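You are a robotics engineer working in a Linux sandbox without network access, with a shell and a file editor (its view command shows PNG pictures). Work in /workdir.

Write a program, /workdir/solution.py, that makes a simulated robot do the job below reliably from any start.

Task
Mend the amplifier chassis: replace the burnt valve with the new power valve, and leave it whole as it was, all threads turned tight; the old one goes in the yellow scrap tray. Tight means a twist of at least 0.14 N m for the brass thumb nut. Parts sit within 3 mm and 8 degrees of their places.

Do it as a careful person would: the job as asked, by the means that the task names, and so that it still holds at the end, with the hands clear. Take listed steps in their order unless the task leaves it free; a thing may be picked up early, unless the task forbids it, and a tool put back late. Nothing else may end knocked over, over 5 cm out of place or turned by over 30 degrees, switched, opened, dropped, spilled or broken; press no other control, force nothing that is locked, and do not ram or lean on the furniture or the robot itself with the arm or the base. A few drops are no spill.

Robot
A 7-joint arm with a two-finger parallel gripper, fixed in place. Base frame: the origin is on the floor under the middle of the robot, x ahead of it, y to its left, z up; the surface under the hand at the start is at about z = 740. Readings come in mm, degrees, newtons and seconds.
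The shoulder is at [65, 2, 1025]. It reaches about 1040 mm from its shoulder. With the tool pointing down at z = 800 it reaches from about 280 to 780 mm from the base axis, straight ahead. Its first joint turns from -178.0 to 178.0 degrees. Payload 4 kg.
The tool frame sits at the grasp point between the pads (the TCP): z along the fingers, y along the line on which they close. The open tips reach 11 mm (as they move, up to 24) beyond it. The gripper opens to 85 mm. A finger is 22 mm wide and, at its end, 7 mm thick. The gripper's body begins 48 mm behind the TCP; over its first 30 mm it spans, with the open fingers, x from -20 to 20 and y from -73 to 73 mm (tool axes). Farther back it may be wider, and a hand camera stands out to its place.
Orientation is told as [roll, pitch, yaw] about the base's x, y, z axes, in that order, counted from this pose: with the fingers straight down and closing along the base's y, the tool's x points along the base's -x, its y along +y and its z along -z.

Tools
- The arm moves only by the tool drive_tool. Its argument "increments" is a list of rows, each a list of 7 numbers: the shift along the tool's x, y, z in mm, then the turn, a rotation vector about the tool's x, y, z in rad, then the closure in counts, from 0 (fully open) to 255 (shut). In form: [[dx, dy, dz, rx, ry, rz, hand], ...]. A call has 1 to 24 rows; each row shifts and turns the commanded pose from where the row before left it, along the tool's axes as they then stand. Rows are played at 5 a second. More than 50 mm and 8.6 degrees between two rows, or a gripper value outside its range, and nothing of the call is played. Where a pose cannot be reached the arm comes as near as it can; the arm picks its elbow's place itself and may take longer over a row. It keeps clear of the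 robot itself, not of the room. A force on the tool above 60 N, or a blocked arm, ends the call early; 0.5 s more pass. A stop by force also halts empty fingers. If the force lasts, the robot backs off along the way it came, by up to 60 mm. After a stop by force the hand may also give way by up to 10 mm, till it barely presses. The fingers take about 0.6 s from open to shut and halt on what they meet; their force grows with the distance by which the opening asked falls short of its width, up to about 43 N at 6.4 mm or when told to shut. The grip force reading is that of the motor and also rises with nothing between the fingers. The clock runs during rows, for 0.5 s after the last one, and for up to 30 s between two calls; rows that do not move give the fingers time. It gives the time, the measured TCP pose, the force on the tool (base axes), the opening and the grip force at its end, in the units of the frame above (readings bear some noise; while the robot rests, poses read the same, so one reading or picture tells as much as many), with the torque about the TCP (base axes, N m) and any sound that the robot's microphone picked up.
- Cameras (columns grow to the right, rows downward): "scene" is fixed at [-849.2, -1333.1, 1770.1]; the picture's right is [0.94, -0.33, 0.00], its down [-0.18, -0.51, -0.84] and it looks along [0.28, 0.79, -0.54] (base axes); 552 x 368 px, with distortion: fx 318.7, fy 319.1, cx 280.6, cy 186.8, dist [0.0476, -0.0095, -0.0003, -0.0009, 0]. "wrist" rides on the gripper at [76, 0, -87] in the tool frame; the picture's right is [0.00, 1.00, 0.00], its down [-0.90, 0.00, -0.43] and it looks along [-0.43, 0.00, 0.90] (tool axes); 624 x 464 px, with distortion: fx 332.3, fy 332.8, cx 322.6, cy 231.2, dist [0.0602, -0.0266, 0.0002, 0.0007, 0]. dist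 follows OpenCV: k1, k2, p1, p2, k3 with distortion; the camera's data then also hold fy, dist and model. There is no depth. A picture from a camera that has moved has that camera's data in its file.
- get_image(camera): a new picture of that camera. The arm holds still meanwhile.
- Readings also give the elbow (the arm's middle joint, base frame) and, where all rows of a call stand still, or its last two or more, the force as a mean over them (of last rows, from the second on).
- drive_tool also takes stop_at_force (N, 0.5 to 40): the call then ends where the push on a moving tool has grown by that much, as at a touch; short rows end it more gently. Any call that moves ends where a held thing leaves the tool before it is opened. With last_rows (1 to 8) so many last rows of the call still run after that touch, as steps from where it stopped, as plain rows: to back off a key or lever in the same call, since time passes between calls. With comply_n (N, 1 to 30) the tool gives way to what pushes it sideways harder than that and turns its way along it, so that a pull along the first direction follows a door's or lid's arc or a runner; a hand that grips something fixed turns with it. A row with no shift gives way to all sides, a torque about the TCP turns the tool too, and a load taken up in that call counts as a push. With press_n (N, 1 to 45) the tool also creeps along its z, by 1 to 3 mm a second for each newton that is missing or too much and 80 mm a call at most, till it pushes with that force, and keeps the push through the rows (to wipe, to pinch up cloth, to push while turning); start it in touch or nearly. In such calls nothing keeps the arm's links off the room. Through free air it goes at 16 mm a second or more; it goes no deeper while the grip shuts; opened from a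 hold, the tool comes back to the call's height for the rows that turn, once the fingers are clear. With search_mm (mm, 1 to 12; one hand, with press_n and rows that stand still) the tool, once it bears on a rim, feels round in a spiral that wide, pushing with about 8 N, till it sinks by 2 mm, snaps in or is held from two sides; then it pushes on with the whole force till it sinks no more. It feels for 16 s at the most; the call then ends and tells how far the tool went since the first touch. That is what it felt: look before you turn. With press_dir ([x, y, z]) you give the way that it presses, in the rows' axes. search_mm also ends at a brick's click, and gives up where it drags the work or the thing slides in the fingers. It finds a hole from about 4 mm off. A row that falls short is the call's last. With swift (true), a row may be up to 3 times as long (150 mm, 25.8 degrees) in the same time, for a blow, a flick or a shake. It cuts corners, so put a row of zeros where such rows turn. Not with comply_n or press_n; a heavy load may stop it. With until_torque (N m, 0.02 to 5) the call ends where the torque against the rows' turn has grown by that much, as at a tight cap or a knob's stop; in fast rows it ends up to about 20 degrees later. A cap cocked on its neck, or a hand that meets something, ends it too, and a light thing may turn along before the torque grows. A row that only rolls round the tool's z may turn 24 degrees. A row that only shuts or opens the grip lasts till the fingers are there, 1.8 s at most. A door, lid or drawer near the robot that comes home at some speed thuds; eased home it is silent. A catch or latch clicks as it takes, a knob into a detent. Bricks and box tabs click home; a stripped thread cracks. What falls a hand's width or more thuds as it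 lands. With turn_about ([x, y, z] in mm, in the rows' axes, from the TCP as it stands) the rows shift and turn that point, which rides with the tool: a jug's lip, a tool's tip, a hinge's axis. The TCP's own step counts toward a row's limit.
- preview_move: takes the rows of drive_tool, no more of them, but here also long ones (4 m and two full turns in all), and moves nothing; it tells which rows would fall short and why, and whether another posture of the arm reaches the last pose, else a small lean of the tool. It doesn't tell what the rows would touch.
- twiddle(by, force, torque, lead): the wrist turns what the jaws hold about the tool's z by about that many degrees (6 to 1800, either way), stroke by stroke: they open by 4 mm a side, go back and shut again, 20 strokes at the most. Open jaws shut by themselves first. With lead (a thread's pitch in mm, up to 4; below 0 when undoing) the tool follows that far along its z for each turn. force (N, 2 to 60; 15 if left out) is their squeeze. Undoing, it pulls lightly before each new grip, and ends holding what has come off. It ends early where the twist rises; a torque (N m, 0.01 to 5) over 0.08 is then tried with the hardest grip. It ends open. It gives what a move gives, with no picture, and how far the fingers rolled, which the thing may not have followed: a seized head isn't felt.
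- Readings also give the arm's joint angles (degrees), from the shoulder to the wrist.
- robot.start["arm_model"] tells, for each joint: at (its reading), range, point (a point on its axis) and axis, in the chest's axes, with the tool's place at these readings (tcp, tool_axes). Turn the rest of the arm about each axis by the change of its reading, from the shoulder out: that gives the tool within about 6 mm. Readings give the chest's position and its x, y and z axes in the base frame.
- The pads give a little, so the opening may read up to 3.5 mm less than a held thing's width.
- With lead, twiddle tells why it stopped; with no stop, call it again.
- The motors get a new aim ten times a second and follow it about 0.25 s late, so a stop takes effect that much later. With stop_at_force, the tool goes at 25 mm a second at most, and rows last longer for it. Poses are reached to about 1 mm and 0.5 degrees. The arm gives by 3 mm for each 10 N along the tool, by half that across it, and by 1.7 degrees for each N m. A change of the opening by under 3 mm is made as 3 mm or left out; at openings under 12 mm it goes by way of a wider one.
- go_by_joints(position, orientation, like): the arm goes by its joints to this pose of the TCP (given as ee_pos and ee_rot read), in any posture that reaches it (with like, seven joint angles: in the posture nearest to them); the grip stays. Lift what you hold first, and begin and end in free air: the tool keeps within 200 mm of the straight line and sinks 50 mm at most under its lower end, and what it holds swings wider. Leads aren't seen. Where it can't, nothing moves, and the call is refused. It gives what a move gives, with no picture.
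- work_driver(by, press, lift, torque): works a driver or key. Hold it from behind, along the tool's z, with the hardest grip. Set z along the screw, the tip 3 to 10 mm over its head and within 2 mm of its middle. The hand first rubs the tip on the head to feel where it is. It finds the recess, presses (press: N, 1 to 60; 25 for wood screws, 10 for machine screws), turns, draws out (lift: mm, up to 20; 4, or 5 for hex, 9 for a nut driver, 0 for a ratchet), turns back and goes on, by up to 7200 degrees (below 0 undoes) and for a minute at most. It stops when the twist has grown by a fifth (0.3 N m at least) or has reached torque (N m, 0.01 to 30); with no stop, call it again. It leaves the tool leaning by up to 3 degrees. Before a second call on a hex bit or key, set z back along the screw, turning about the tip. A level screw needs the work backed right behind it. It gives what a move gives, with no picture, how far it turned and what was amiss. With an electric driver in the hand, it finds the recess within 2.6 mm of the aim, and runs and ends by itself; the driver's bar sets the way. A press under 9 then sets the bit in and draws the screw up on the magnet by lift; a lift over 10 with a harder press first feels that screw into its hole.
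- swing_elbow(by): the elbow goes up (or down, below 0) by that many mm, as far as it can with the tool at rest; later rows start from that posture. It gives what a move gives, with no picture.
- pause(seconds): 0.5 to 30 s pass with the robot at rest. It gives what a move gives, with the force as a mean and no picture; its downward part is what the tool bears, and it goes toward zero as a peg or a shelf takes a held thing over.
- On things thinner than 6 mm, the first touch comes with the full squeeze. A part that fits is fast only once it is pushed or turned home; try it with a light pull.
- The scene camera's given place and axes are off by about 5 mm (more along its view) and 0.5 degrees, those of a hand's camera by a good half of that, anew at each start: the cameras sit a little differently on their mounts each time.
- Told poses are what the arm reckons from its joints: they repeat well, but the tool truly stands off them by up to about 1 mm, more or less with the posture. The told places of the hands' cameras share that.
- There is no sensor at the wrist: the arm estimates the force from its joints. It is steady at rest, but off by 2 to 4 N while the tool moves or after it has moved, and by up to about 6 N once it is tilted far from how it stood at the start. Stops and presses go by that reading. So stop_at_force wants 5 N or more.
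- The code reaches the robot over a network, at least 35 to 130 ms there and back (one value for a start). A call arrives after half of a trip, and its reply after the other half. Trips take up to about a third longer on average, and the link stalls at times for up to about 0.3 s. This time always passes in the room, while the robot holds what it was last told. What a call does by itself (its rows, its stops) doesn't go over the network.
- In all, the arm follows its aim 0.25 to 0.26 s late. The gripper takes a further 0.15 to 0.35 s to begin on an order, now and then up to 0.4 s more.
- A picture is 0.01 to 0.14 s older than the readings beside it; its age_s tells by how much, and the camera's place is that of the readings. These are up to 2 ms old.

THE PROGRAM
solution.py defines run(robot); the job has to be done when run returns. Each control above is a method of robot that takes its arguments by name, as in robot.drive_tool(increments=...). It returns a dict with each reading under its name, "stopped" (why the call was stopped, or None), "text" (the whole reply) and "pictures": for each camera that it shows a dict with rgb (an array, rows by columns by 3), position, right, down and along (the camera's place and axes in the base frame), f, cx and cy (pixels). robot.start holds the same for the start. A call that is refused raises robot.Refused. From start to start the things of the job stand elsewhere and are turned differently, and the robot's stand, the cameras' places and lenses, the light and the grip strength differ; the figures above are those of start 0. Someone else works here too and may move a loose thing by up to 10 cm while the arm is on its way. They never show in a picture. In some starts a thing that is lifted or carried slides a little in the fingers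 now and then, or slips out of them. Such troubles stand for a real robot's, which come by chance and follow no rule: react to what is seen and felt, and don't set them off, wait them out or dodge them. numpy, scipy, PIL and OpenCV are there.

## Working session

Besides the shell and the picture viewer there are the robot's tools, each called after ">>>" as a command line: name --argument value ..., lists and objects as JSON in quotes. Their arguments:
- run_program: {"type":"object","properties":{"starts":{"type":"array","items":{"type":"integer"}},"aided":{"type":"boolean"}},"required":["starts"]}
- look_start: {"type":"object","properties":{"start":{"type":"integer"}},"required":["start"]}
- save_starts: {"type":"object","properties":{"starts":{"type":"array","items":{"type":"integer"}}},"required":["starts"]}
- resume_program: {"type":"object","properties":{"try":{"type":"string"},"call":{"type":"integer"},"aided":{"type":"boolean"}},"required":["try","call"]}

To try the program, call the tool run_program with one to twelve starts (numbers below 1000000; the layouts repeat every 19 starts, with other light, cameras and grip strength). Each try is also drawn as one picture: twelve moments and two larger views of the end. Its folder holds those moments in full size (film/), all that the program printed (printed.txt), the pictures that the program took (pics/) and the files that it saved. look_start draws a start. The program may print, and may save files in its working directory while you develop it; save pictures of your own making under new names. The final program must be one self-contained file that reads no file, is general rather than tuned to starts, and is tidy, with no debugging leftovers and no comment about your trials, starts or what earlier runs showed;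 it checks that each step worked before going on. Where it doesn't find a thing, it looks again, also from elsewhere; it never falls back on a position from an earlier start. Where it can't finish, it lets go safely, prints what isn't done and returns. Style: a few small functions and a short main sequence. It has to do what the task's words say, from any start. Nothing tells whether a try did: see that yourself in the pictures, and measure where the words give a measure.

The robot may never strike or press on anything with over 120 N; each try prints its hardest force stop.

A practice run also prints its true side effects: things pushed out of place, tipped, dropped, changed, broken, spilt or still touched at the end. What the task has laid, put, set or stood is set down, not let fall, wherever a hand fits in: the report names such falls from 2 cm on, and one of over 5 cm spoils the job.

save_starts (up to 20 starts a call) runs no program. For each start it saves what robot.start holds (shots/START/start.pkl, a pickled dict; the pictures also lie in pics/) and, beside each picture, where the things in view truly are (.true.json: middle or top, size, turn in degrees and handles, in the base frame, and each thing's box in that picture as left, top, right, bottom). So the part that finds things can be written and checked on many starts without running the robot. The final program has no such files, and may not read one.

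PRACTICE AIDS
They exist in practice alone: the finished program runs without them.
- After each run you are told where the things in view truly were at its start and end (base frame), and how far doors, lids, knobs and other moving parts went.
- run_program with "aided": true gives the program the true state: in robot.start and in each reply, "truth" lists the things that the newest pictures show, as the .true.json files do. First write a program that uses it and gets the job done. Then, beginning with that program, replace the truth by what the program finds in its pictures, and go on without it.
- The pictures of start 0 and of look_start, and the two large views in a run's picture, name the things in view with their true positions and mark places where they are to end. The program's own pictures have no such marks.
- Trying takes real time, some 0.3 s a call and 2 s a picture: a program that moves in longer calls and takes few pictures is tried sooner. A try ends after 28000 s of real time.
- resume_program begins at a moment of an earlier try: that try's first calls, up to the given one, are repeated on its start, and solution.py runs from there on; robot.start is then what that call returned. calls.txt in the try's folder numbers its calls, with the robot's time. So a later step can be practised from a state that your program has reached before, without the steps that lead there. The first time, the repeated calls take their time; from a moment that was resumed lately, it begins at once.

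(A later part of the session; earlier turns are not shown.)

View /workdir/pics/a.png

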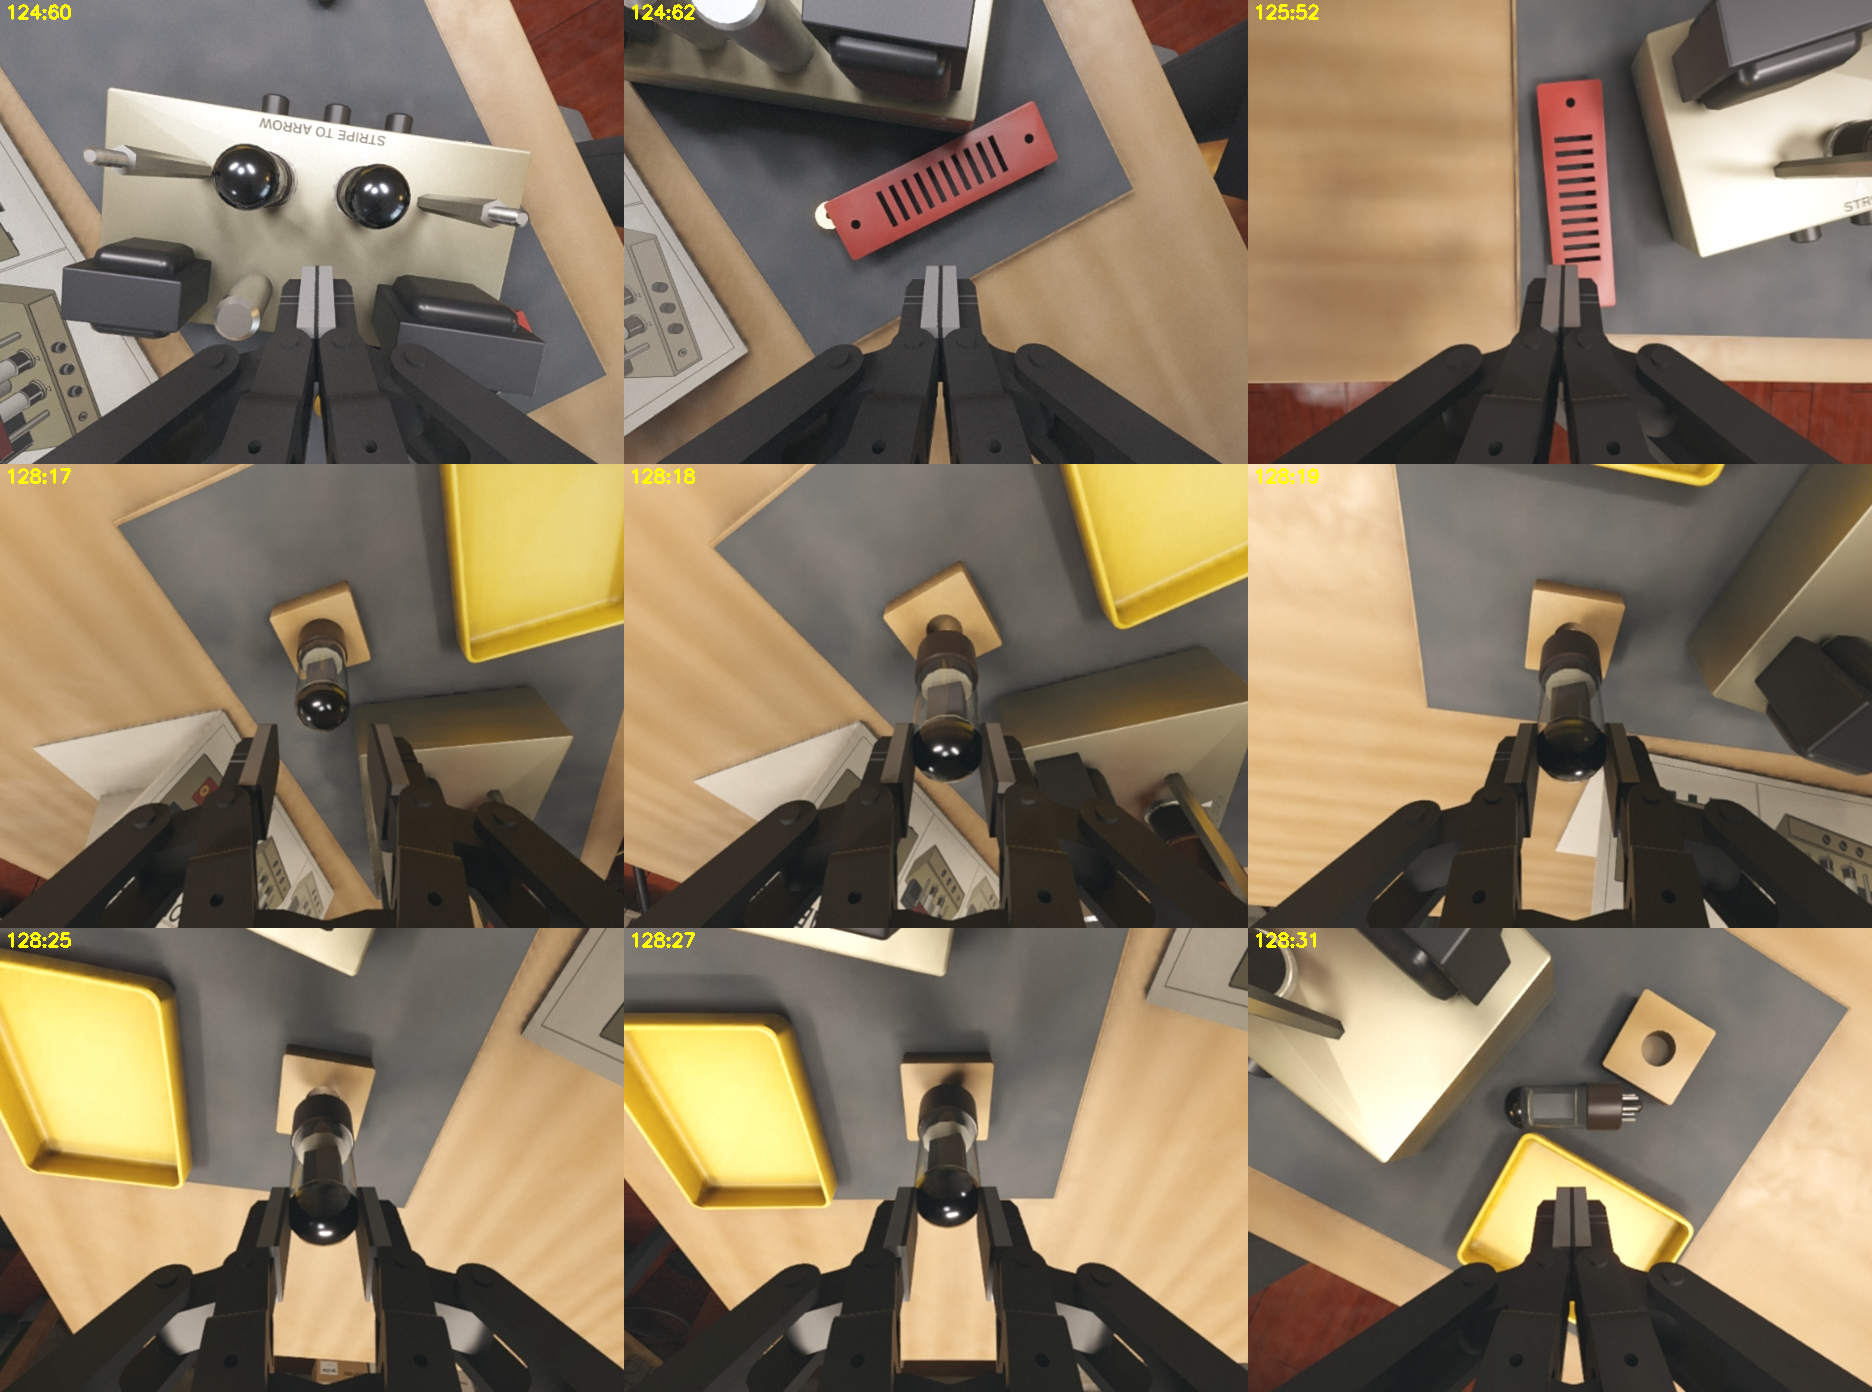

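```bash
cd /workdir && wc -l src/*.py && cat src/10_base.py src/20_hand.py src/25_parts.py
```

```text
   96 src/10_base.py
  122 src/20_hand.py
  149 src/25_parts.py
  238 src/30_view.py
  254 src/40_arm.py
  149 src/50_find.py
  124 src/60_handle.py
  301 src/70_job.py
 1433 total
"""Replace the burnt valve of the amplifier chassis and close it up again.

Lengths are in mm and angles in degrees. A pose is a 4 x 4 matrix in the base frame.
"""
from contextlib import suppress
from dataclasses import dataclass
from functools import lru_cache, partial
from itertools import islice, product, takewhile

import cv2
import numpy as np
from scipy.optimize import least_squares
from scipy.spatial.transform import Rotation


class Failed(Exception):
    """A step that could not be done."""


# ---------------------------------------------------------------- geometry

def shift(x=0.0, y=0.0, z=0.0):
    pose = np.eye(4)
    pose[:3, 3] = x, y, z
    return pose


def turn(axis, degrees):
    i, j = {"x": (1, 2), "y": (2, 0), "z": (0, 1)}[axis]
    c, s = np.cos(np.radians(degrees)), np.sin(np.radians(degrees))
    pose = np.eye(4)
    pose[i, i], pose[i, j], pose[j, i], pose[j, j] = c, -s, s, c
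    return pose


def flat(x, y, yaw=0.0, z=0.0):
    return shift(x, y, z) @ turn("z", yaw)


def twist(six):
    """The pose of a shift and a rotation vector."""
    pose = shift(*six[:3])
    pose[:3, :3] = Rotation.from_rotvec(six[3:], degrees=True).as_matrix()
    return pose


inv = np.linalg.inv
norm = np.linalg.norm


def place(pose, points):
    return np.asarray(points, float) @ pose[:3, :3].T + pose[:3, 3]


def wrap(degrees):
    return (degrees + 180) % 360 - 180


def bearing(vector):
    return np.degrees(np.arctan2(vector[1], vector[0]))


def yaw_of(pose):
    return bearing(pose[:2, 0])


def facing(pose, yaw):
    """The pose, or the same turned half round, whichever has its x nearer to the yaw."""
    return pose if abs(wrap(yaw_of(pose) - yaw)) <= 90 else pose @ turn("z", 180)


def gap(a, b):
    """Distance and angle between two poses."""
    step = inv(a) @ b
    return norm(step[:3, 3]), np.degrees(Rotation.from_matrix(step[:3, :3]).magnitude())


def between(a, b, part):
    step = inv(a) @ b
    return a @ twist(part * np.r_[step[:3, 3], Rotation.from_matrix(step[:3, :3]).as_rotvec(degrees=True)])


def circle(x, y, z, radius, count=36):
    angle = np.linspace(0, 2 * np.pi, count + 1)
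    return np.c_[x + radius * np.cos(angle), y + radius * np.sin(angle), np.full(count + 1, z)]


def line(a, b, count=12):
    return np.linspace(a, b, count + 1)


def rectangle(x, y, z, length, width, count=12):
    """The four sides of a rectangle without their corners."""
    a, b, c, d = length / 2, width / 2, length / 2 - 4, width / 2 - 4
    return ([line((x - c, y + s, z), (x + c, y + s, z), count) for s in (-b, b)]
            + [line((x + s, y - d, z), (x + s, y + d, z), count) for s in (-a, a)])


# ---------------------------------------------------------------- the robot's shape and reach

DOWN = turn("y", 180)
SHOULDER = np.array([60.0, 0.0, 1025.0])
UPPER_ARM, FOREARM, HAND = 420.7, 314.4, 309.5
JOINT_LOW = np.array([-175, -126, -175, 2, -175, -117, -175])
JOINT_HIGH = np.array([175, 126, 175, 145, 175, 117, 175])
CAMERA = shift(76, 0, -87) @ turn("y", -25.5)
OPEN = 85.3


def fingertip(opening):
    """How far the fingers reach beyond the TCP."""
    return np.sqrt(57.15 ** 2 - (opening / 2 - 5.2) ** 2) - 32.5


def finger_boxes(opening):
    """Pad, finger and links of both sides as (low, high) corners in the tool frame."""
    y, z = opening / 2, fingertip(opening)
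    right = [((-11, y, z - 38), (11, y + 7.5, z)),
             ((-9, y + 6, z - 38), (9, y + 14, z - 14)),
             ((-14, y + 3, z - 52), (14, y + 16, z - 37)),
             ((-14, y + 3, z - 72), (14, y + 33, z - 44)),
             ((-20, y + 1, z - 72), (20, y + 14, z - 45))]
    return right + [((a[0], -b[1], a[2]), (b[0], -a[1], b[2])) for a, b in right]


def box_points(low, high, pitch):
    """Points all over the surface of a box."""
    axes = [np.linspace(a, b, int(np.ceil((b - a) / pitch)) + 1) for a, b in zip(low, high)]
    grid = np.stack(np.meshgrid(*axes), -1).reshape(-1, 3)
    return grid[((grid == low) | (grid == high)).any(axis=1)]


@lru_cache(maxsize=None)
def hand_points(opening):
    """The surface of fingers, gripper body, camera and wrist in the tool frame."""
    bulk = [((-20, -68, -100), (20, 68, -48)), ((30, -32, -135), (102, 32, -76))]
    rings = [circle(0, 0, z, 40 if z > -140 else 50, 16) for z in range(-78, -370, -24)]
    return np.vstack([box_points(low, high, 6) for low, high in finger_boxes(opening)]
                     + [box_points(low, high, 16) for low, high in bulk] + rings)


def unit(vectors):
    return vectors / (norm(vectors, axis=-1, keepdims=True) + 1e-9)


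def dot(a, b):
    return np.sum(a * b, axis=-1)


def joint_angles(poses, swings):
    """Joint angles [swing, pose, joint] with the elbow swung aside from upright; NaN where out of reach."""
    poses = np.asarray(poses)
    tool_y, tool_z = poses[:, :3, 1], poses[:, :3, 2]
    wrist = poses[:, :3, 3] - HAND * tool_z - SHOULDER
    far, out = norm(wrist, axis=1, keepdims=True), unit(wrist)
    along = (UPPER_ARM ** 2 - FOREARM ** 2 + far ** 2) / (2 * far)
    aside = np.sqrt(np.where(along < UPPER_ARM, UPPER_ARM ** 2 - along ** 2, np.nan))
    up = unit([0, 0, 1] - out[:, 2:] * out)
    swing = np.radians(swings)[:, None, None]
    elbow = along * out + aside * (np.cos(swing) * up + np.sin(swing) * np.cross(out, up))
    upper, fore = unit(elbow), unit(wrist - elbow)
    axis4 = unit(np.cross(upper, fore))
    axis2, axis6 = (axis * np.where(dot(axis, axis4) < 0, -1, 1)[..., None]
                    for axis in (unit(np.cross([0, 0, 1], upper)), unit(np.cross(fore, tool_z))))
    z, y = np.array([0, 0, 1]), np.array([0, 1, 0])
    turns = ((y, axis2, z), (z, upper, axis2), (axis2, axis4, -upper), (upper, fore, axis4),
             (axis4, axis6, -fore), (fore, tool_z, axis6), (axis6, -tool_y, -tool_z))
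    return np.degrees(np.stack([np.arctan2(dot(np.cross(a, b), axis), dot(a, b)) for a, b, axis in turns], -1))


def tool_pose(q):
    return (shift(*SHOULDER) @ turn("z", q[0]) @ turn("y", q[1]) @ turn("z", -q[2]) @ shift(z=UPPER_ARM)
            @ turn("y", q[3]) @ turn("z", -q[4]) @ shift(z=FOREARM)
            @ turn("y", q[5]) @ turn("z", 180 - q[6]) @ shift(z=HAND))


def posture(poses):
    """The least strained way through neighbouring poses: its strain (inf if none) and its joint angles."""
    swings = np.arange(-40, 41, 10)
    q = joint_angles(poses, swings)
    margin = np.nan_to_num(np.minimum(q - JOINT_LOW, JOINT_HIGH - q)).min(axis=1)
    jump = np.nan_to_num(np.abs(np.diff(q, axis=1, prepend=q[:, :1]))).max(axis=(1, 2))
    strain = (np.abs(swings) / 25 + np.sum(np.clip(1 - margin / 30, 0, 1) ** 2, axis=1) * 4
              + np.clip(1 - np.nan_to_num(np.abs(q[..., 5])).min(axis=1) / 20, 0, 1) * 2)
    strain[(margin.min(axis=1) < 6) | (jump > 50)] = np.inf
    return strain.min(), q[np.argmin(strain)]


def steps_between(a, b, length=25, angle=8):
    far, turned = gap(a, b)
    count = max(1, int(np.ceil(max(far / length, turned / angle))))
    return [between(a, b, i / count) for i in range(count + 1)]


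@dataclass
class Solid:
    """An upright obstacle: a rectangle around the pose, grown by a radius, up to a height."""
    pose: np.ndarray
    half: tuple
    top: float
    radius: float = 0.0

    def distance(self, points):
        aside = np.abs((points[:, :2] - self.pose[:2, 3]) @ self.pose[:2, :2]) - self.half
        aside = norm(np.maximum(aside, 0), axis=1) + np.minimum(aside.max(axis=1), 0) - self.radius
        above = points[:, 2] - self.top
        return np.where((aside > 0) & (above > 0), np.hypot(aside, above), np.maximum(aside, above))


def clearance(pose, points, solids):
    """The least distance, counted up to 40 mm, from points that ride with the pose to the solids."""
    points = place(pose, points)
    least = 40.0
    for solid in solids:
        low = points[points[:, 2] < solid.top + least]
        if len(low):
            least = min(least, solid.distance(low).min())
    return least


# ---------------------------------------------------------------- the things of the job

MAT, BLOCK_TOP, TRAY_FLOOR, TRAY_RIM = 750.0, 766.5, 754.0, 774.0
PLATE, SOCKET_TOP, GUARD_TOP, STUD_TOP = 805.0, 810.0, 893.0, 908.0
GUARD_HEIGHT, NUT_HEIGHT = 17.0, 13.0
NUT_TOP = GUARD_TOP + NUT_HEIGHT
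STUD_X, SOCKET_X = 70.0, 28.0
STUDS = {"left nut": -STUD_X, "right nut": STUD_X}
BLOCK_ON_BOARD = shift(205, 60, BLOCK_TOP - MAT)
CLEAR_HEIGHT = STUD_TOP + 25
BACK = shift(z=-55)
PITCH, THREAD, SWING, TIGHT = 1.0, 6.3, 239.0, 0.25

# Board and chassis have x to the right and y to the back; the chassis has its origin between the studs.
# Nut and guard have their origin in their top face. A valve has it under its base, z up, the stripe toward -y.
LYING = turn("y", 92) @ shift(z=-31)
PIN_HOLES = place(turn("z", 22.5), circle(0, 0, 0, 8.7, 8)[:8])
RESTING = {"guard": GUARD_HEIGHT, "nut": NUT_HEIGHT, "valve": 15.1, "tray": 20.0}
WIDTH = {"guard": 46, "nut": 21, "valve": 28.5}
OPENING = {"guard": 59, "nut": 34, "valve": 36}
GRIP_HEIGHT = {"guard": 8, "nut": 13}
POINTS = {"guard": box_points((-84, -23, -GUARD_HEIGHT), (84, 23, 0), 12),
          "nut": np.vstack([circle(0, 0, z, 11, 12) for z in (0, -NUT_HEIGHT)]),
          "valve": np.vstack([circle(0, 0, z, r, 12) for z, r in
                              ((-14, 4), (-10, 10), (0, 15.4), (21, 15.4), (35, 14), (50, 14), (64, 14), (76, 5))])}


def is_upright(pose):
    return pose[2, 2] > 0.7


def is_mounted(pose):
    return pose[2, 3] > PLATE - 1


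def board_solids(board):
    """The leaflet that leans back behind the board."""
    return [Solid(board @ shift(12, 270 + 25 * i), (225, 105), 785 + 44 * i) for i in range(6)]


def block_solids(block):
    return [Solid(block, (23, 23), BLOCK_TOP, 3)]


def chassis_solids(chassis):
    """Body, knobs, the row of transformers and cans, and the two posts."""
    boxes = [(30, (130, 70), PLATE), (-48, (105, 10), 792), (72, (125, 29), 867)]
    return ([Solid(chassis @ shift(y=y), half, top) for y, half, top in boxes]
            + [Solid(chassis @ shift(x), (0, 0), top, radius)
               for x in STUDS.values() for top, radius in ((GUARD_TOP, 5.5), (STUD_TOP, 3.5))])


def tray_solids(tray):
    return ([Solid(tray, (65, 50), TRAY_FLOOR)]
            + [Solid(tray @ shift(x=x), (2, 50), TRAY_RIM) for x in (-63, 63)]
            + [Solid(tray @ shift(y=y), (65, 2), TRAY_RIM) for y in (-48, 48)])


def guard_solids(guard):
    return [Solid(guard, (84, 23), guard[2, 3])]


def nut_solids(nut):
    return [Solid(nut, (0, 0), nut[2, 3], 11)]


def valve_solids(valve):
    if is_upright(valve):
        return [Solid(flat(*valve[:2, 3]), (0, 0), valve[2, 3] + 76, 15.5)]
    return [Solid(flat(*place(valve, (0, 0, 31))[:2], bearing(valve[:2, 2])), (32, 0), valve[2, 3] + 16, 15.5)]


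def kind_of(name):
    return name.split()[-1]


def fallen(name, pose):
    """The likely pose of a thing that has fallen onto the mat from this pose."""
    level = flat(*pose[:2, 3], yaw_of(pose), MAT + RESTING[kind_of(name)])
    return level @ LYING if kind_of(name) == "valve" else level


class Bench(dict):
    """The poses of the things, by name, as last seen or left."""
    shapes = {"board": board_solids, "block": block_solids, "tray": tray_solids, "chassis": chassis_solids,
              "guard": guard_solids, "nut": nut_solids, "valve": valve_solids}

    def solids(self, but=None):
        return [Solid(np.eye(4), (2000, 2000), MAT)] + [
            solid for name, pose in self.items() if name != but for solid in self.shapes[kind_of(name)](pose)]

    def on_chassis(self, x, height):
        return self["chassis"] @ shift(x, 0, height - PLATE)

    def socket(self):
        """The socket beside the good valve."""
        good = place(inv(self["chassis"]), self["good valve"][:3, 3])
        return self.on_chassis(-SOCKET_X * np.sign(good[0]), SOCKET_TOP)


def nut_outline(eye):
    return [circle(0, 0, 0, 11)]


def guard_outline(eye):
    slots = [line((x + side, -12, 0), (x + side, 12, 0), 2) for x in range(-45, 46, 10) for side in (-2.3, 2.3)]
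    return rectangle(0, 0, 0, 167.5, 45.5, 10) + slots + [circle(x, 0, 0, 3.4, 10) for x in (-STUD_X, STUD_X)]


def socket_outline(eye):
    return [circle(0, 0, 0, 3.9, 16)] + [circle(x, y, 0, 1.35, 6) for x, y, _ in PIN_HOLES]


def chassis_outline(eye):
    """The edges of the plate that the transformers don't hide, and the tops of the two cans."""
    return ([line((-126, -40, 0), (126, -40, 0), 30), line((-40, 100, 0), (50, 100, 0), 8)]
            + [line((x, -36, 0), (x, 45, 0), 14) for x in (-130, 130)]
            + [circle(-14, 72, 58, 15.4, 20), circle(30, 72, 52, 9.4, 12)])


def block_outline(eye):
    return rectangle(0, 0, 0, 52, 52, 8) + [circle(0, 0, 0, 10.6, 24)]


def valve_outline(eye, burnt=False):
    """Base, dome and mica discs of a valve, for an eye in its frame; a burnt one shows its glass instead of discs."""
    far = norm(eye[:2])
    angle = np.linspace(-1, 1, 13)[:, None]

    def sides(radius, low, high):
        x = radius ** 2 / max(far, 16)
        return [line((x, y, low), (x, y, high), 6) for y in np.sqrt(radius ** 2 - x ** 2) * np.array([-1, 1])]

    def arc(radius, z, span):
        return radius * (np.cos(angle * span) * (1, 0, 0) + np.sin(angle * span) * (0, 1, 0)) + (0, 0, z)

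    sight = np.array([far, 0, (eye[2] - 64.2) * 13.7 / 11.9])
    toward, near = unit(sight), 13.7 / norm(sight)
    rim = np.cos(angle * 1.57) * (-toward[2], 0, toward[0]) + np.sin(angle * 1.57) * (0, 1, 0)
    dome = (near * toward + np.sqrt(1 - near ** 2) * rim) * (13.7, 13.7, 11.9) + (0, 0, 64.2)
    glass = sides(13.8, 26, 58) if burnt else [arc(12.3, 28.5, 0.8), arc(12.3, 58, 0.8)]
    curves = [*sides(15.3, 2, 19), arc(15.3, 0.1, 1.3), arc(15.3, 20.3, 1.3), *glass, dome]
    return [place(turn("z", bearing(eye)), curve) for curve in curves]


def lying_outline(eye, burnt=False):
    return [place(LYING, curve) for curve in valve_outline(place(inv(LYING), eye), burnt)]
```

```bash
cd /workdir && cat src/30_view.py src/40_arm.py
```

```text
# ---------------------------------------------------------------- pictures

class View:
    """A picture of the hand camera, corrected for its mounting error and blank where the blinds hide the bench."""

    def __init__(self, picture, mount, blinds):
        self.rgb = cv2.GaussianBlur(picture["rgb"].astype(np.float32), (0, 0), 0.7)
        self.told = shift(*picture["position"])
        self.told[:3, :3] = Rotation.from_matrix(
            np.c_[picture["right"], picture["down"], picture["along"]]).as_matrix()
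        self.focal = np.array([picture["f"], picture.get("fy", picture["f"])])
        self.centre = np.array([picture["cx"], picture["cy"]])
        self.lens = picture.get("dist", np.zeros(5))
        self.camera = self.told @ twist(mount)
        hidden = np.zeros(self.rgb.shape[:2], np.uint8)
        for points in blinds:
            cv2.fillConvexPoly(hidden, cv2.convexHull(np.int32(np.round(self.pixels(points)))), 1)
        self.rgb[cv2.dilate(hidden, np.ones((5, 5))) > 0] = np.nan

    def pixels(self, points, camera=None):
        local = place(inv(self.camera if camera is None else camera), points)
        xy = np.clip(local[..., :2] / np.maximum(local[..., 2:], 1.0), -1.6, 1.6)
        x, y = xy[..., 0], xy[..., 1]
        k1, k2, p1, p2, k3 = self.lens
        r2 = x * x + y * y
        bent = xy * (1 + r2 * (k1 + r2 * (k2 + r2 * k3)))[..., None]
        bent += np.stack([2 * p1 * x * y + p2 * (r2 + 2 * x * x), p1 * (r2 + 2 * y * y) + 2 * p2 * x * y], -1)
        return bent * self.focal + self.centre

    def at_pixels(self, pixels):
        """The colours at a 2-D array of pixels; NaN outside the picture and where it is blank."""
        return cv2.remap(self.rgb, np.float32(pixels), None, cv2.INTER_LINEAR,
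                         borderMode=cv2.BORDER_CONSTANT, borderValue=(np.nan,) * 3)

    def colours(self, points):
        return self.at_pixels(self.pixels(points))


def nearest_edges(view, curves, reach):
    """For each piece of the curves: the strongest edge within reach pixels, its normal and its strength."""
    a = view.pixels(np.vstack([curve[:-1] for curve in curves]))
    b = view.pixels(np.vstack([curve[1:] for curve in curves]))
    normal = (b - a)[:, ::-1] * (1, -1) / (norm(b - a, axis=1, keepdims=True) + 1e-9)
    steps = np.arange(-reach - 0.75, reach + 0.76, 0.25)
    profile = np.mean([view.at_pixels((a + (b - a) * part)[:, None] + steps[:, None] * normal[:, None])
                       for part in (0.2, 0.5, 0.8)], axis=0)
    profile = np.sqrt(profile + 4)
    slope = np.nan_to_num(norm(profile[:, 4:] - profile[:, :-4], axis=2))
    peak = (slope[:, 1:-1] >= slope[:, :-2]) & (slope[:, 1:-1] > slope[:, 2:])
    steps, slope = steps[3:-3], slope[:, 1:-1] * peak
    best = np.argmax(slope * np.exp(-0.5 * (steps / reach) ** 2), axis=1)
    seen = np.isfinite(profile).all(axis=(1, 2))
    return (a + b) / 2 + steps[best, None] * normal, normal, np.where(seen, slope[np.arange(len(best)), best], np.nan)


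def middles(curves):
    return np.vstack([(curve[:-1] + curve[1:]) / 2 for curve in curves])


def fit_edges(views, outline, numbers):
    """Adjust the numbers of outline(numbers, view) to the edges seen; also gives the share of it that is matched."""
    for reach in (12, 8, 5, 3, 2, 1.5)[numbers.any() * 2:]:
        edges = [nearest_edges(view, outline(numbers, view), reach) for view in views]

        def misses(trial):
            across = [np.sum((view.pixels(middles(outline(trial, view))) - spot) * normal, axis=1)
                      * np.sqrt(np.clip(np.nan_to_num(strength) / 0.8, 0, 1))
                      for view, (spot, normal, strength) in zip(views, edges)]
            return np.r_[reach / 2 * np.arctan(np.concatenate(across) * 2 / reach), trial]

        numbers = least_squares(misses, numbers, max_nfev=8).x
    strength = np.concatenate([nearest_edges(view, outline(numbers, view), 1)[2] for view in views])
    return numbers, np.sum(strength > 0.25) / max(np.isfinite(strength).sum(), 0.4 * len(strength))


def fit_pose(views, outline, guess, leeway):
    """Refine a thing's pose within a leeway of shifts and turns in its own frame (0: fixed); also gives the match."""
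    axes = np.diag(leeway)[np.flatnonzero(leeway)]

    def curves(numbers, view):
        pose = guess @ twist(numbers @ axes)
        return [place(pose, curve) for curve in outline(place(inv(pose), view.camera[:3, 3]))]

    best, most = guess, 0
    for start in [np.zeros(len(axes)), *(0.6 * np.eye(len(axes))), *(-0.6 * np.eye(len(axes)))]:
        numbers, quality = fit_edges(views, curves, start)
        if quality > most + 0.03:
            best, most = guess @ twist(numbers @ axes), quality
        if most > 0.85:
            break
    return best, most


def grid(half, pitch):
    axis = np.arange(-(half // pitch), half // pitch + 1) * float(pitch)
    return np.meshgrid(axis, axis)


def contrast(values, spread, full):
    """How far each value lies over those around it, from -1 to 1; 0 where nothing is seen."""
    seen = np.isfinite(values)
    mean = (cv2.GaussianBlur(np.nan_to_num(values), (0, 0), spread)
            / (cv2.GaussianBlur(np.float32(seen), (0, 0), spread) + 1e-6))
    return np.nan_to_num(np.clip((values - mean) / full, -1, 1))


def band(x, y, half_x, half_y, inner, outer):
    """1 where a point lies between two distances from the border of a rectangle (inside is below 0)."""
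    out = np.maximum(np.abs(x) - half_x, np.abs(y) - half_y)
    return 1.0 * ((out >= inner) & (out < outer))


def ring(x, y, inner, outer):
    return 1.0 * ((np.hypot(x, y) >= inner) & (np.hypot(x, y) < outer))


@dataclass
class Kind:
    """How a thing looks from above: its outline, and colour features with where they are high or low around it."""
    name: str
    outline: object
    cues: list
    size: float
    pitch: float
    yaws: range
    distance: float
    least: float
    quality: float = 0.5
    leeway: tuple = (10, 10, 0, 0, 0, 5)

    def search(self, view, plane, half):
        """The matches on a level plane, within half of its origin, as (score, pose) from the best one down."""
        x, y = grid(half + self.size, self.pitch)
        colours = np.log(view.colours(place(plane, np.dstack([x, y, 0 * x]))) + 8).transpose(2, 0, 1)
        features = [np.float32(feature(*colours)) for feature, _ in self.cues]
        u, v = grid(self.size, self.pitch)
        best, best_yaw = np.full(x.shape, -1.0), np.zeros(x.shape)
        for yaw in self.yaws:
            c, s = np.cos(np.radians(yaw)), np.sin(np.radians(yaw))
            score = np.min([correlate(feature, weights(c * u + s * v, c * v - s * u))
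                            for feature, (_, weights) in zip(features, self.cues)], axis=0)
            best_yaw[score > best] = yaw
            best = np.maximum(best, score)
        best[np.maximum(np.abs(x), np.abs(y)) > half] = -1
        while True:
            at = np.unravel_index(np.argmax(best), best.shape)
            yield best[at], plane @ flat(x[at], y[at], best_yaw[at])
            best[np.hypot(x - x[at], y - y[at]) < max(self.size / 5, 15)] = -1

    def sight(self, view, guess, half, plausible=lambda pose: True):
        """The thing's pose within half of the guess and level with it, or None."""
        matches = takewhile(lambda match: match[0] > self.least, self.search(view, guess, half))
        best, most = None, 0
        for score, pose in islice((match for match in matches if plausible(match[1])), 4):
            pose = facing(pose, yaw_of(guess)) if self.yaws.stop == 180 else pose
            pose, quality = fit_pose([view], self.outline, pose, self.leeway)
            pose[2, 3] = guess[2, 3]
            if quality > self.quality and score + quality > most:
                best, most = pose, score + quality
        return best


def correlate(feature, weights):
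    weights = np.where(weights > 0, weights / weights.clip(0).sum(), weights / (-weights).clip(0).sum()) / 2
    return cv2.filter2D(feature, -1, np.float32(weights), borderType=cv2.BORDER_CONSTANT)


def warm(r, g, b):
    return contrast(np.minimum(r - b, 0.5) + 0.3 * g.clip(4.2), 6, 0.1)


def yellow(r, g, b):
    return contrast(2 * g - b - 0.5 * r, 10, 0.25)


def red(r, g, b):
    return contrast(r - g, 12, 0.15)


def brown(r, g, b):
    return np.nan_to_num(np.clip(np.minimum((r - g - 0.1) / 0.05, (r - 2 * g + b + 0.04) / 0.04), -1, 1), nan=-1)


def dark(r, g, b):
    disc = cv2.getStructuringElement(cv2.MORPH_ELLIPSE, (21, 21))
    spots = cv2.morphologyEx(cv2.medianBlur(np.nan_to_num(g), 3), cv2.MORPH_BLACKHAT, disc)
    return np.clip(spots / 0.3 - 0.5, 0, 2) * np.nan_to_num(np.clip((0.5 - r + b) / 0.2, 0, 1))


BOARD = Kind("board", lambda eye: rectangle(0, 0, 0, 602, 292, 30),
             [(warm, lambda x, y: band(x, y, 301, 146, 0, 30) - band(x, y, 301, 146, -30, 0))],
             385, 6, range(0, 180, 2), 560, 0.4, leeway=(10, 10, 6, 0, 0, 5))
CHASSIS = Kind("chassis", chassis_outline,
               [(warm, lambda x, y: (band(x, y - 30, 130, 70, -12, 0) - band(x, y - 30, 130, 70, 3, 15)) * (y < 40)),
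                (lambda r, g, b: contrast(r + g - b, 12, 0.3),
                 lambda x, y: band(x, y - 15, 120, 15, -15, 0) - band(np.abs(x) - 92, y - 72, 28, 18, -18, 0))],
               190, 3, range(0, 360, 3), 330, 0.2, 0.65, (10, 10, 5, 0, 0, 5))
BLOCK = Kind("block", block_outline, [(warm, lambda x, y: band(x, y, 26, 26, -8, 0) - band(x, y, 26, 26, 2, 8))],
             50, 2, range(-10, 11, 2), 220, 0.3)
TRAY = Kind("tray", lambda eye: rectangle(0, 0, 0, 130, 100),
            [(yellow, lambda x, y: band(x, y, 65, 50, -12, 0) - band(x, y, 65, 50, 3, 18))],
            110, 3, range(0, 180, 3), 300, 0.4)
GUARD = Kind("guard", guard_outline, [(red, lambda x, y: band(x, y, 84, 23, -9, 0) - band(x, y, 84, 23, 2, 12))],
             104, 2, range(0, 180, 2), 250, 0.35)
NUT = Kind("nut", nut_outline, [(yellow, lambda x, y: ring(x, y, 4, 10.5) - ring(x, y, 12.5, 18))],
           20, 1, range(1), 180, 0.3, leeway=(5, 5, 0, 0, 0, 0))
SOCKET = Kind("socket", socket_outline,
              [(lambda r, g, b: contrast(g, 10, 0.3), lambda x, y: ring(x, y, 5.5, 15) - ring(x, y, 0, 3.5))],
              16, 0.5, range(1), 180, 0.3, leeway=(5, 5, 0, 0, 0, 0))
SPARE = Kind("new valve", lying_outline,
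             [(brown, lambda x, y: band(x + 21, y, 10, 15, -12, 0) - band(x - 10, y, 18, 10, -12, 0)
               - band(x + 21, y, 10, 15, 3, 9) * (np.abs(y) > 15)),
              (dark, lambda x, y: ring(x - 32, y, 0, 13) * (x > 33) - ring(x - 32, y, 17, 24) * (x > 28)
               - band(x - 14, y, 11, 8, -12, 0))],
             60, 1.5, range(0, 360, 4), 220, 0.25, 0.65)
BURNT = Kind("burnt valve", partial(lying_outline, burnt=True),
             [(red, lambda x, y: band(x - 10, y, 18, 10, -12, 0) - band(x - 10, y, 18, 14, 3, 12) * (np.abs(y) > 15)),
              (lambda r, g, b: contrast(b, 8, 0.4),
               lambda x, y: ring(x - 32, y, 0, 12) * (x > 34) - ring(x - 32, y, 17, 24) - band(x - 14, y, 11, 8, -12, 0))],
             60, 1.5, range(0, 360, 4), 220, 0.25, 0.6)


def with_stripe(view, valve):
    """The upright valve's pose turned so that its white stripe points along -y; None if the stripe is not in sight."""
    eye = bearing(place(inv(valve), view.camera[:3, 3]))
    angles = eye + np.arange(-90.0, 91.0)
    around = 15.4 * np.c_[np.cos(np.radians(angles)), np.sin(np.radians(angles)), 0 * angles]
    blue = np.median(view.colours(place(valve, [around + (0, 0, z) for z in range(4, 17)]))[..., 2], axis=0)
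    blue = np.nan_to_num(blue, nan=255)
    ratio = (blue[14:-14] + 8) / (np.maximum(blue[:-28], blue[28:]) + 8)
    at = np.argmax(ratio)
    if not 1.6 < ratio[at] or np.isnan(view.colours(place(valve, [[around[at + 14] + (0, 0, 10)]]))).any():
        return None
    window = slice(at, at + 29)
    weights = np.clip(blue[window] - (blue[at + 14] + max(blue[at], blue[at + 28])) / 2, 0, None)
    return valve @ turn("z", np.average(angles[window], weights=weights) + 90)


# ---------------------------------------------------------------- moving the arm

def hand(yaw, tilt=0.0):
    """The hand with its camera looking along yaw; a tilt above 0 leans it so that the camera comes up."""
    return turn("z", yaw) @ turn("y", tilt) @ DOWN


def raised(pose, by):
    return shift(z=by) @ pose


def outward(pose):
    return bearing(pose[:3, 3] - SHOULDER)


def viewpoint(target, distance, yaw, slant):
    """The tool pose that shows the target a little above the picture's middle, clear of the fingers."""
    return shift(*target) @ hand(yaw, -slant) @ inv(CAMERA @ turn("y", 8) @ shift(z=distance))


def unlike(a, b):
    """How far two postures differ, leaving out turns of two joints in line that cancel."""
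    d = a - b
    return max(abs(d[0] - d[2]), abs(d[0]) / 3, abs(d[1]), abs(d[4] + d[6]), abs(d[4]) / 2, abs(d[5]))


def higher(q):
    """Two postures that lead up from this one: the shoulder raised, then the hand upright high over the bench."""
    roll = np.clip(q[6] + q[4] * np.cos(np.radians(q[5])), -165, 165)
    return [q - (0, 14, 0, 0, 0, 0, 0), np.array([outward(tool_pose(q)), 15, 0, 75, 0, 90, roll])]


class Arm:
    """The robot, what it holds, and moves that keep clear of the things on the bench."""

    def __init__(self, robot, bench):
        self.robot, self.state, self.bench = robot, robot.start, bench
        self.aim, self.opening = self.pose, self.width
        self.mount = np.zeros(6)
        self.load = self.held = None

    @property
    def pose(self):
        pose = shift(*self.state["ee_pos"])
        pose[:3, :3] = Rotation.from_euler("xyz", self.state["ee_rot"], degrees=True).as_matrix()
        return pose @ DOWN

    @property
    def width(self):
        return self.state["gripper_width"]

    @property
    def joints(self):
        return np.array(self.state["joint angles"])

    @property
    def carried(self):
        return self.pose @ self.held

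    def carrying(self, pose):
        """The tool pose that brings the load to this pose."""
        return pose @ inv(self.held)

    def note(self, reply):
        self.state = reply
        far, turned = gap(self.aim, self.pose)
        stopped = reply["stopped"] or ""
        if stopped or far > 8 or turned > 4:
            self.aim = self.pose
        if self.load and self.width < 10:
            name, self.load = self.load, None
            self.bench[name] = fallen(name, self.carried)
            raise Failed(f"the {name} slipped out of the fingers")
        return stopped

    def row(self, step=np.eye(4), opening=None):
        turned = Rotation.from_matrix(step[:3, :3]).as_rotvec()
        opening = min(self.opening if opening is None else opening, OPEN)
        return [*step[:3, 3].tolist(), *turned.tolist(), round(255 * (1 - opening / OPEN))]

    def move(self, pose, step=35, **options):
        """Go in a straight line; tells why it stopped early, if it did."""
        way = steps_between(self.aim, pose, step)
        for part in (way[i:i + 25] for i in range(0, len(way) - 1, 24)):
            rows, self.aim = [self.row(inv(a) @ b) for a, b in zip(part, part[1:])], part[-1]
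            stopped = self.note(self.robot.drive_tool(increments=rows, **options))
            if stopped:
                return stopped
        return ""

    def settle(self, pose):
        """Go to a near pose in free air exactly: a move by joints leaves no error from earlier rows."""
        self.move(pose, 15)
        self.by_joints(pose, self.joints, 0)

    def press(self, force, **options):
        """Push straight down with that force, then rest where the push has led."""
        down = (-self.pose[2, :3]).tolist()
        self.note(self.robot.drive_tool(increments=[self.row()] * 8, press_n=force, press_dir=down, **options))
        self.by_joints(self.pose, self.joints, 0)

    def spin(self, sense):
        """Turn a nut by one swing of the wrist (sense 1 tightens, -1 undoes), following its thread."""
        roll, lead = turn("z", sense * SWING / 10), shift(z=sense * PITCH * SWING / 360)
        rows = [self.row(step, 0) for step in [np.eye(4)] + [roll] * 10]
        rows += [self.row(step) for step in [np.eye(4), lead] + [inv(roll)] * 10]
        self.aim = self.aim @ lead
        if self.note(self.robot.drive_tool(increments=rows)):
            raise Failed("the hand was stopped while it turned a nut")

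    def twiddle(self, by, **options):
        stopped = self.note(self.robot.twiddle(by=by, lead=PITCH * np.sign(by).item(), force=25, **options))
        self.aim = self.pose
        return stopped

    def grip(self, opening):
        self.opening = opening
        self.note(self.robot.drive_tool(increments=[self.row()] * 2))

    def hold(self, name, pose):
        self.bench.pop(name, None)
        self.load, self.held = name, inv(self.pose) @ pose

    def release(self):
        """Open a little and leave the load where it is."""
        self.bench[self.load], self.load = self.carried, None
        self.grip(self.width + 9)
        self.draw_back()

    def draw_back(self):
        self.move(self.aim @ BACK, 15)

    def look(self, past_load=False):
        """Take a picture, with the fingers blanked out, and the load too if that is not to be seen."""
        picture = self.robot.get_image(camera="wrist")["pictures"]["wrist"]
        blinds = [list(product(*zip(low, high))) for low, high in finger_boxes(self.width)]
        blinds += self.load_points() if past_load else []
        return View(picture, self.mount, [place(self.pose, points) for points in blinds])

    def load_points(self):
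        return [place(self.held, POINTS[kind_of(self.load)])] if self.load else []

    def points(self):
        return np.vstack([hand_points(round(self.width)), *self.load_points()])

    def is_free(self, poses, points, room, but=None):
        solids = self.bench.solids(but)
        return all(clearance(pose, points, solids) >= room for pose in poses)

    def room(self, pose):
        return clearance(pose, self.points(), self.bench.solids())

    def rise(self, pose):
        return max(0, CLEAR_HEIGHT - place(pose, self.points())[:, 2].min())

    def gate(self, pose):
        """The pose over everything from which this one is reached in a straight line; None if there is none."""
        points, room, rise = self.points(), min(8, self.room(pose) - 0.5), self.rise(pose)
        inward = unit((SHOULDER - pose[:3, 3]) * (1, 1, 0))
        for back in (0, 40, 80, 130, 180, 240):
            gate = raised(shift(*back * inward) @ pose, rise)
            way = steps_between(gate, pose, 20)
            if np.isfinite(posture(way)[0]) and self.is_free(way, points, room):
                return gate
        return None

    def effort(self, tool, kind):
        """How hard it is to bring the fingers, open for a kind of thing, to this pose; inf if it can't be done."""
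        way, fingers, things = [tool @ BACK, tool], hand_points(OPENING[kind]), self.bench.solids()[1:]
        strain = posture(way)[0]
        return strain if np.isfinite(strain) and all(clearance(pose, fingers, things) > 4 for pose in way) else np.inf

    def choose(self, options, room, but=None):
        """Of the options (cost, tool poses in turn), the poses of the cheapest that is in reach and leaves room."""
        ranked = []
        for cost, poses in options:
            strain, q = posture(poses)
            if np.isfinite(cost + strain):
                ranked.append((cost + strain + np.abs(q[0] - self.joints).max() / 200, len(ranked), poses))
        bare, things = hand_points(round(self.width) + (9 if self.load else 0)), self.bench.solids(but)[1:]
        best, least = None, np.inf
        for cost, _, poses in sorted(ranked):
            if cost < least and self.is_free(poses[::-1], bare, 0.1, but):
                way = poses[:1] + [pose for a, b in zip(poses, poses[1:]) for pose in steps_between(a, b, 12)[1:]]
                near = min(clearance(pose, bare, things) for pose in way)
                cost += 0.6 * max(0, 6 - near)
                if cost < least and min(near, self.room(poses[0])) >= room and self.gate(poses[0]) is not None:
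                    best, least = poses, cost
        return best

    def goes_straight(self, pose, q):
        """Whether a straight move to the pose is free and leaves the arm near the posture q; big turns swing the elbow."""
        way = steps_between(self.pose, pose)
        strain, angles = posture(way)
        return (np.isfinite(strain) and gap(self.pose, pose)[1] < 55
                and max(unlike(angles[0], self.joints), unlike(angles[-1], q)) < 45
                and self.is_free(way, self.points(), min(8, self.room(way[0]) - 1, self.room(pose) - 1)))

    def travel(self, *poses):
        """Go to the first pose, over everything if need be, in a posture that also serves for the others."""
        pose = poses[0]
        if not self.goes_straight(pose, posture(poses)[1][0]):
            enter = self.gate(pose)
            if enter is None:
                raise Failed("there is no way to the next pose")
            self.go_up()
            q = posture([enter, *poses])[1][0]
            if self.goes_straight(enter, q):
                self.move(enter)
            if gap(self.pose, enter)[0] > 5 or gap(self.pose, enter)[1] > 3:
                self.swing(enter, q)
        if max(gap(self.pose, pose)) > 1.5:
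            self.move(pose)
        if gap(self.pose, pose)[0] > 6 or gap(self.pose, pose)[1] > 4:
            raise Failed("the arm fell short of its pose")

    def go_up(self):
        gate = self.gate(self.pose)
        if self.rise(self.pose) > 3:
            self.move(raised(self.pose, self.rise(self.pose)) if gate is None else gate)

    def swing(self, pose, q):
        """Go by the joints, by way of higher postures if the direct way is too low or is refused."""
        for detour in range(3):
            stops = [self.joints, *higher(self.joints)[:detour], *higher(q)[:detour][::-1], q]
            way = [tool_pose(angles) for a, b in zip(stops, stops[1:]) for angles in np.linspace(a, b, 16)]
            if (self.is_free(way, self.points(), min(14, self.room(way[0]) - 1))
                    and all(self.by_joints(tool_pose(angles), angles) for angles in stops[1:-1])
                    and self.by_joints(pose, q)):
                return
        raise Failed("there is no way to the next pose")

    def by_joints(self, pose, q, splits=2):
        angles = Rotation.from_matrix((pose @ DOWN)[:3, :3]).as_euler("xyz", degrees=True)
        try:
            reply = self.robot.go_by_joints(position=pose[:3, 3].tolist(), orientation=angles.tolist(), like=q.tolist())
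        except self.robot.Refused:
            half = (self.joints + q) / 2
            return splits > 0 and self.by_joints(tool_pose(half), half, splits - 1) and self.by_joints(pose, q, splits - 1)
        self.aim = pose
        self.note(reply)
        return True

    def view_of(self, target, distance, slant=0, yaw=None):
        """Look at a point from about that far, that much off the vertical, and along that yaw if one is given."""
        poses = self.choose([(abs(off - slant) / 8 + 3 * abs(scale - 1) + (yaw is not None and abs(wrap(along - yaw)) / 20),
                              [viewpoint(target, distance * scale, along, off)])
                             for along, off, scale in product(range(0, 360, 15), range(-20, 51, 10), (0.85, 1, 1.25))], 15)
        if poses is None:
            raise Failed("there is no place to look from")
        self.travel(*poses)
        return self.look(past_load=True)
```

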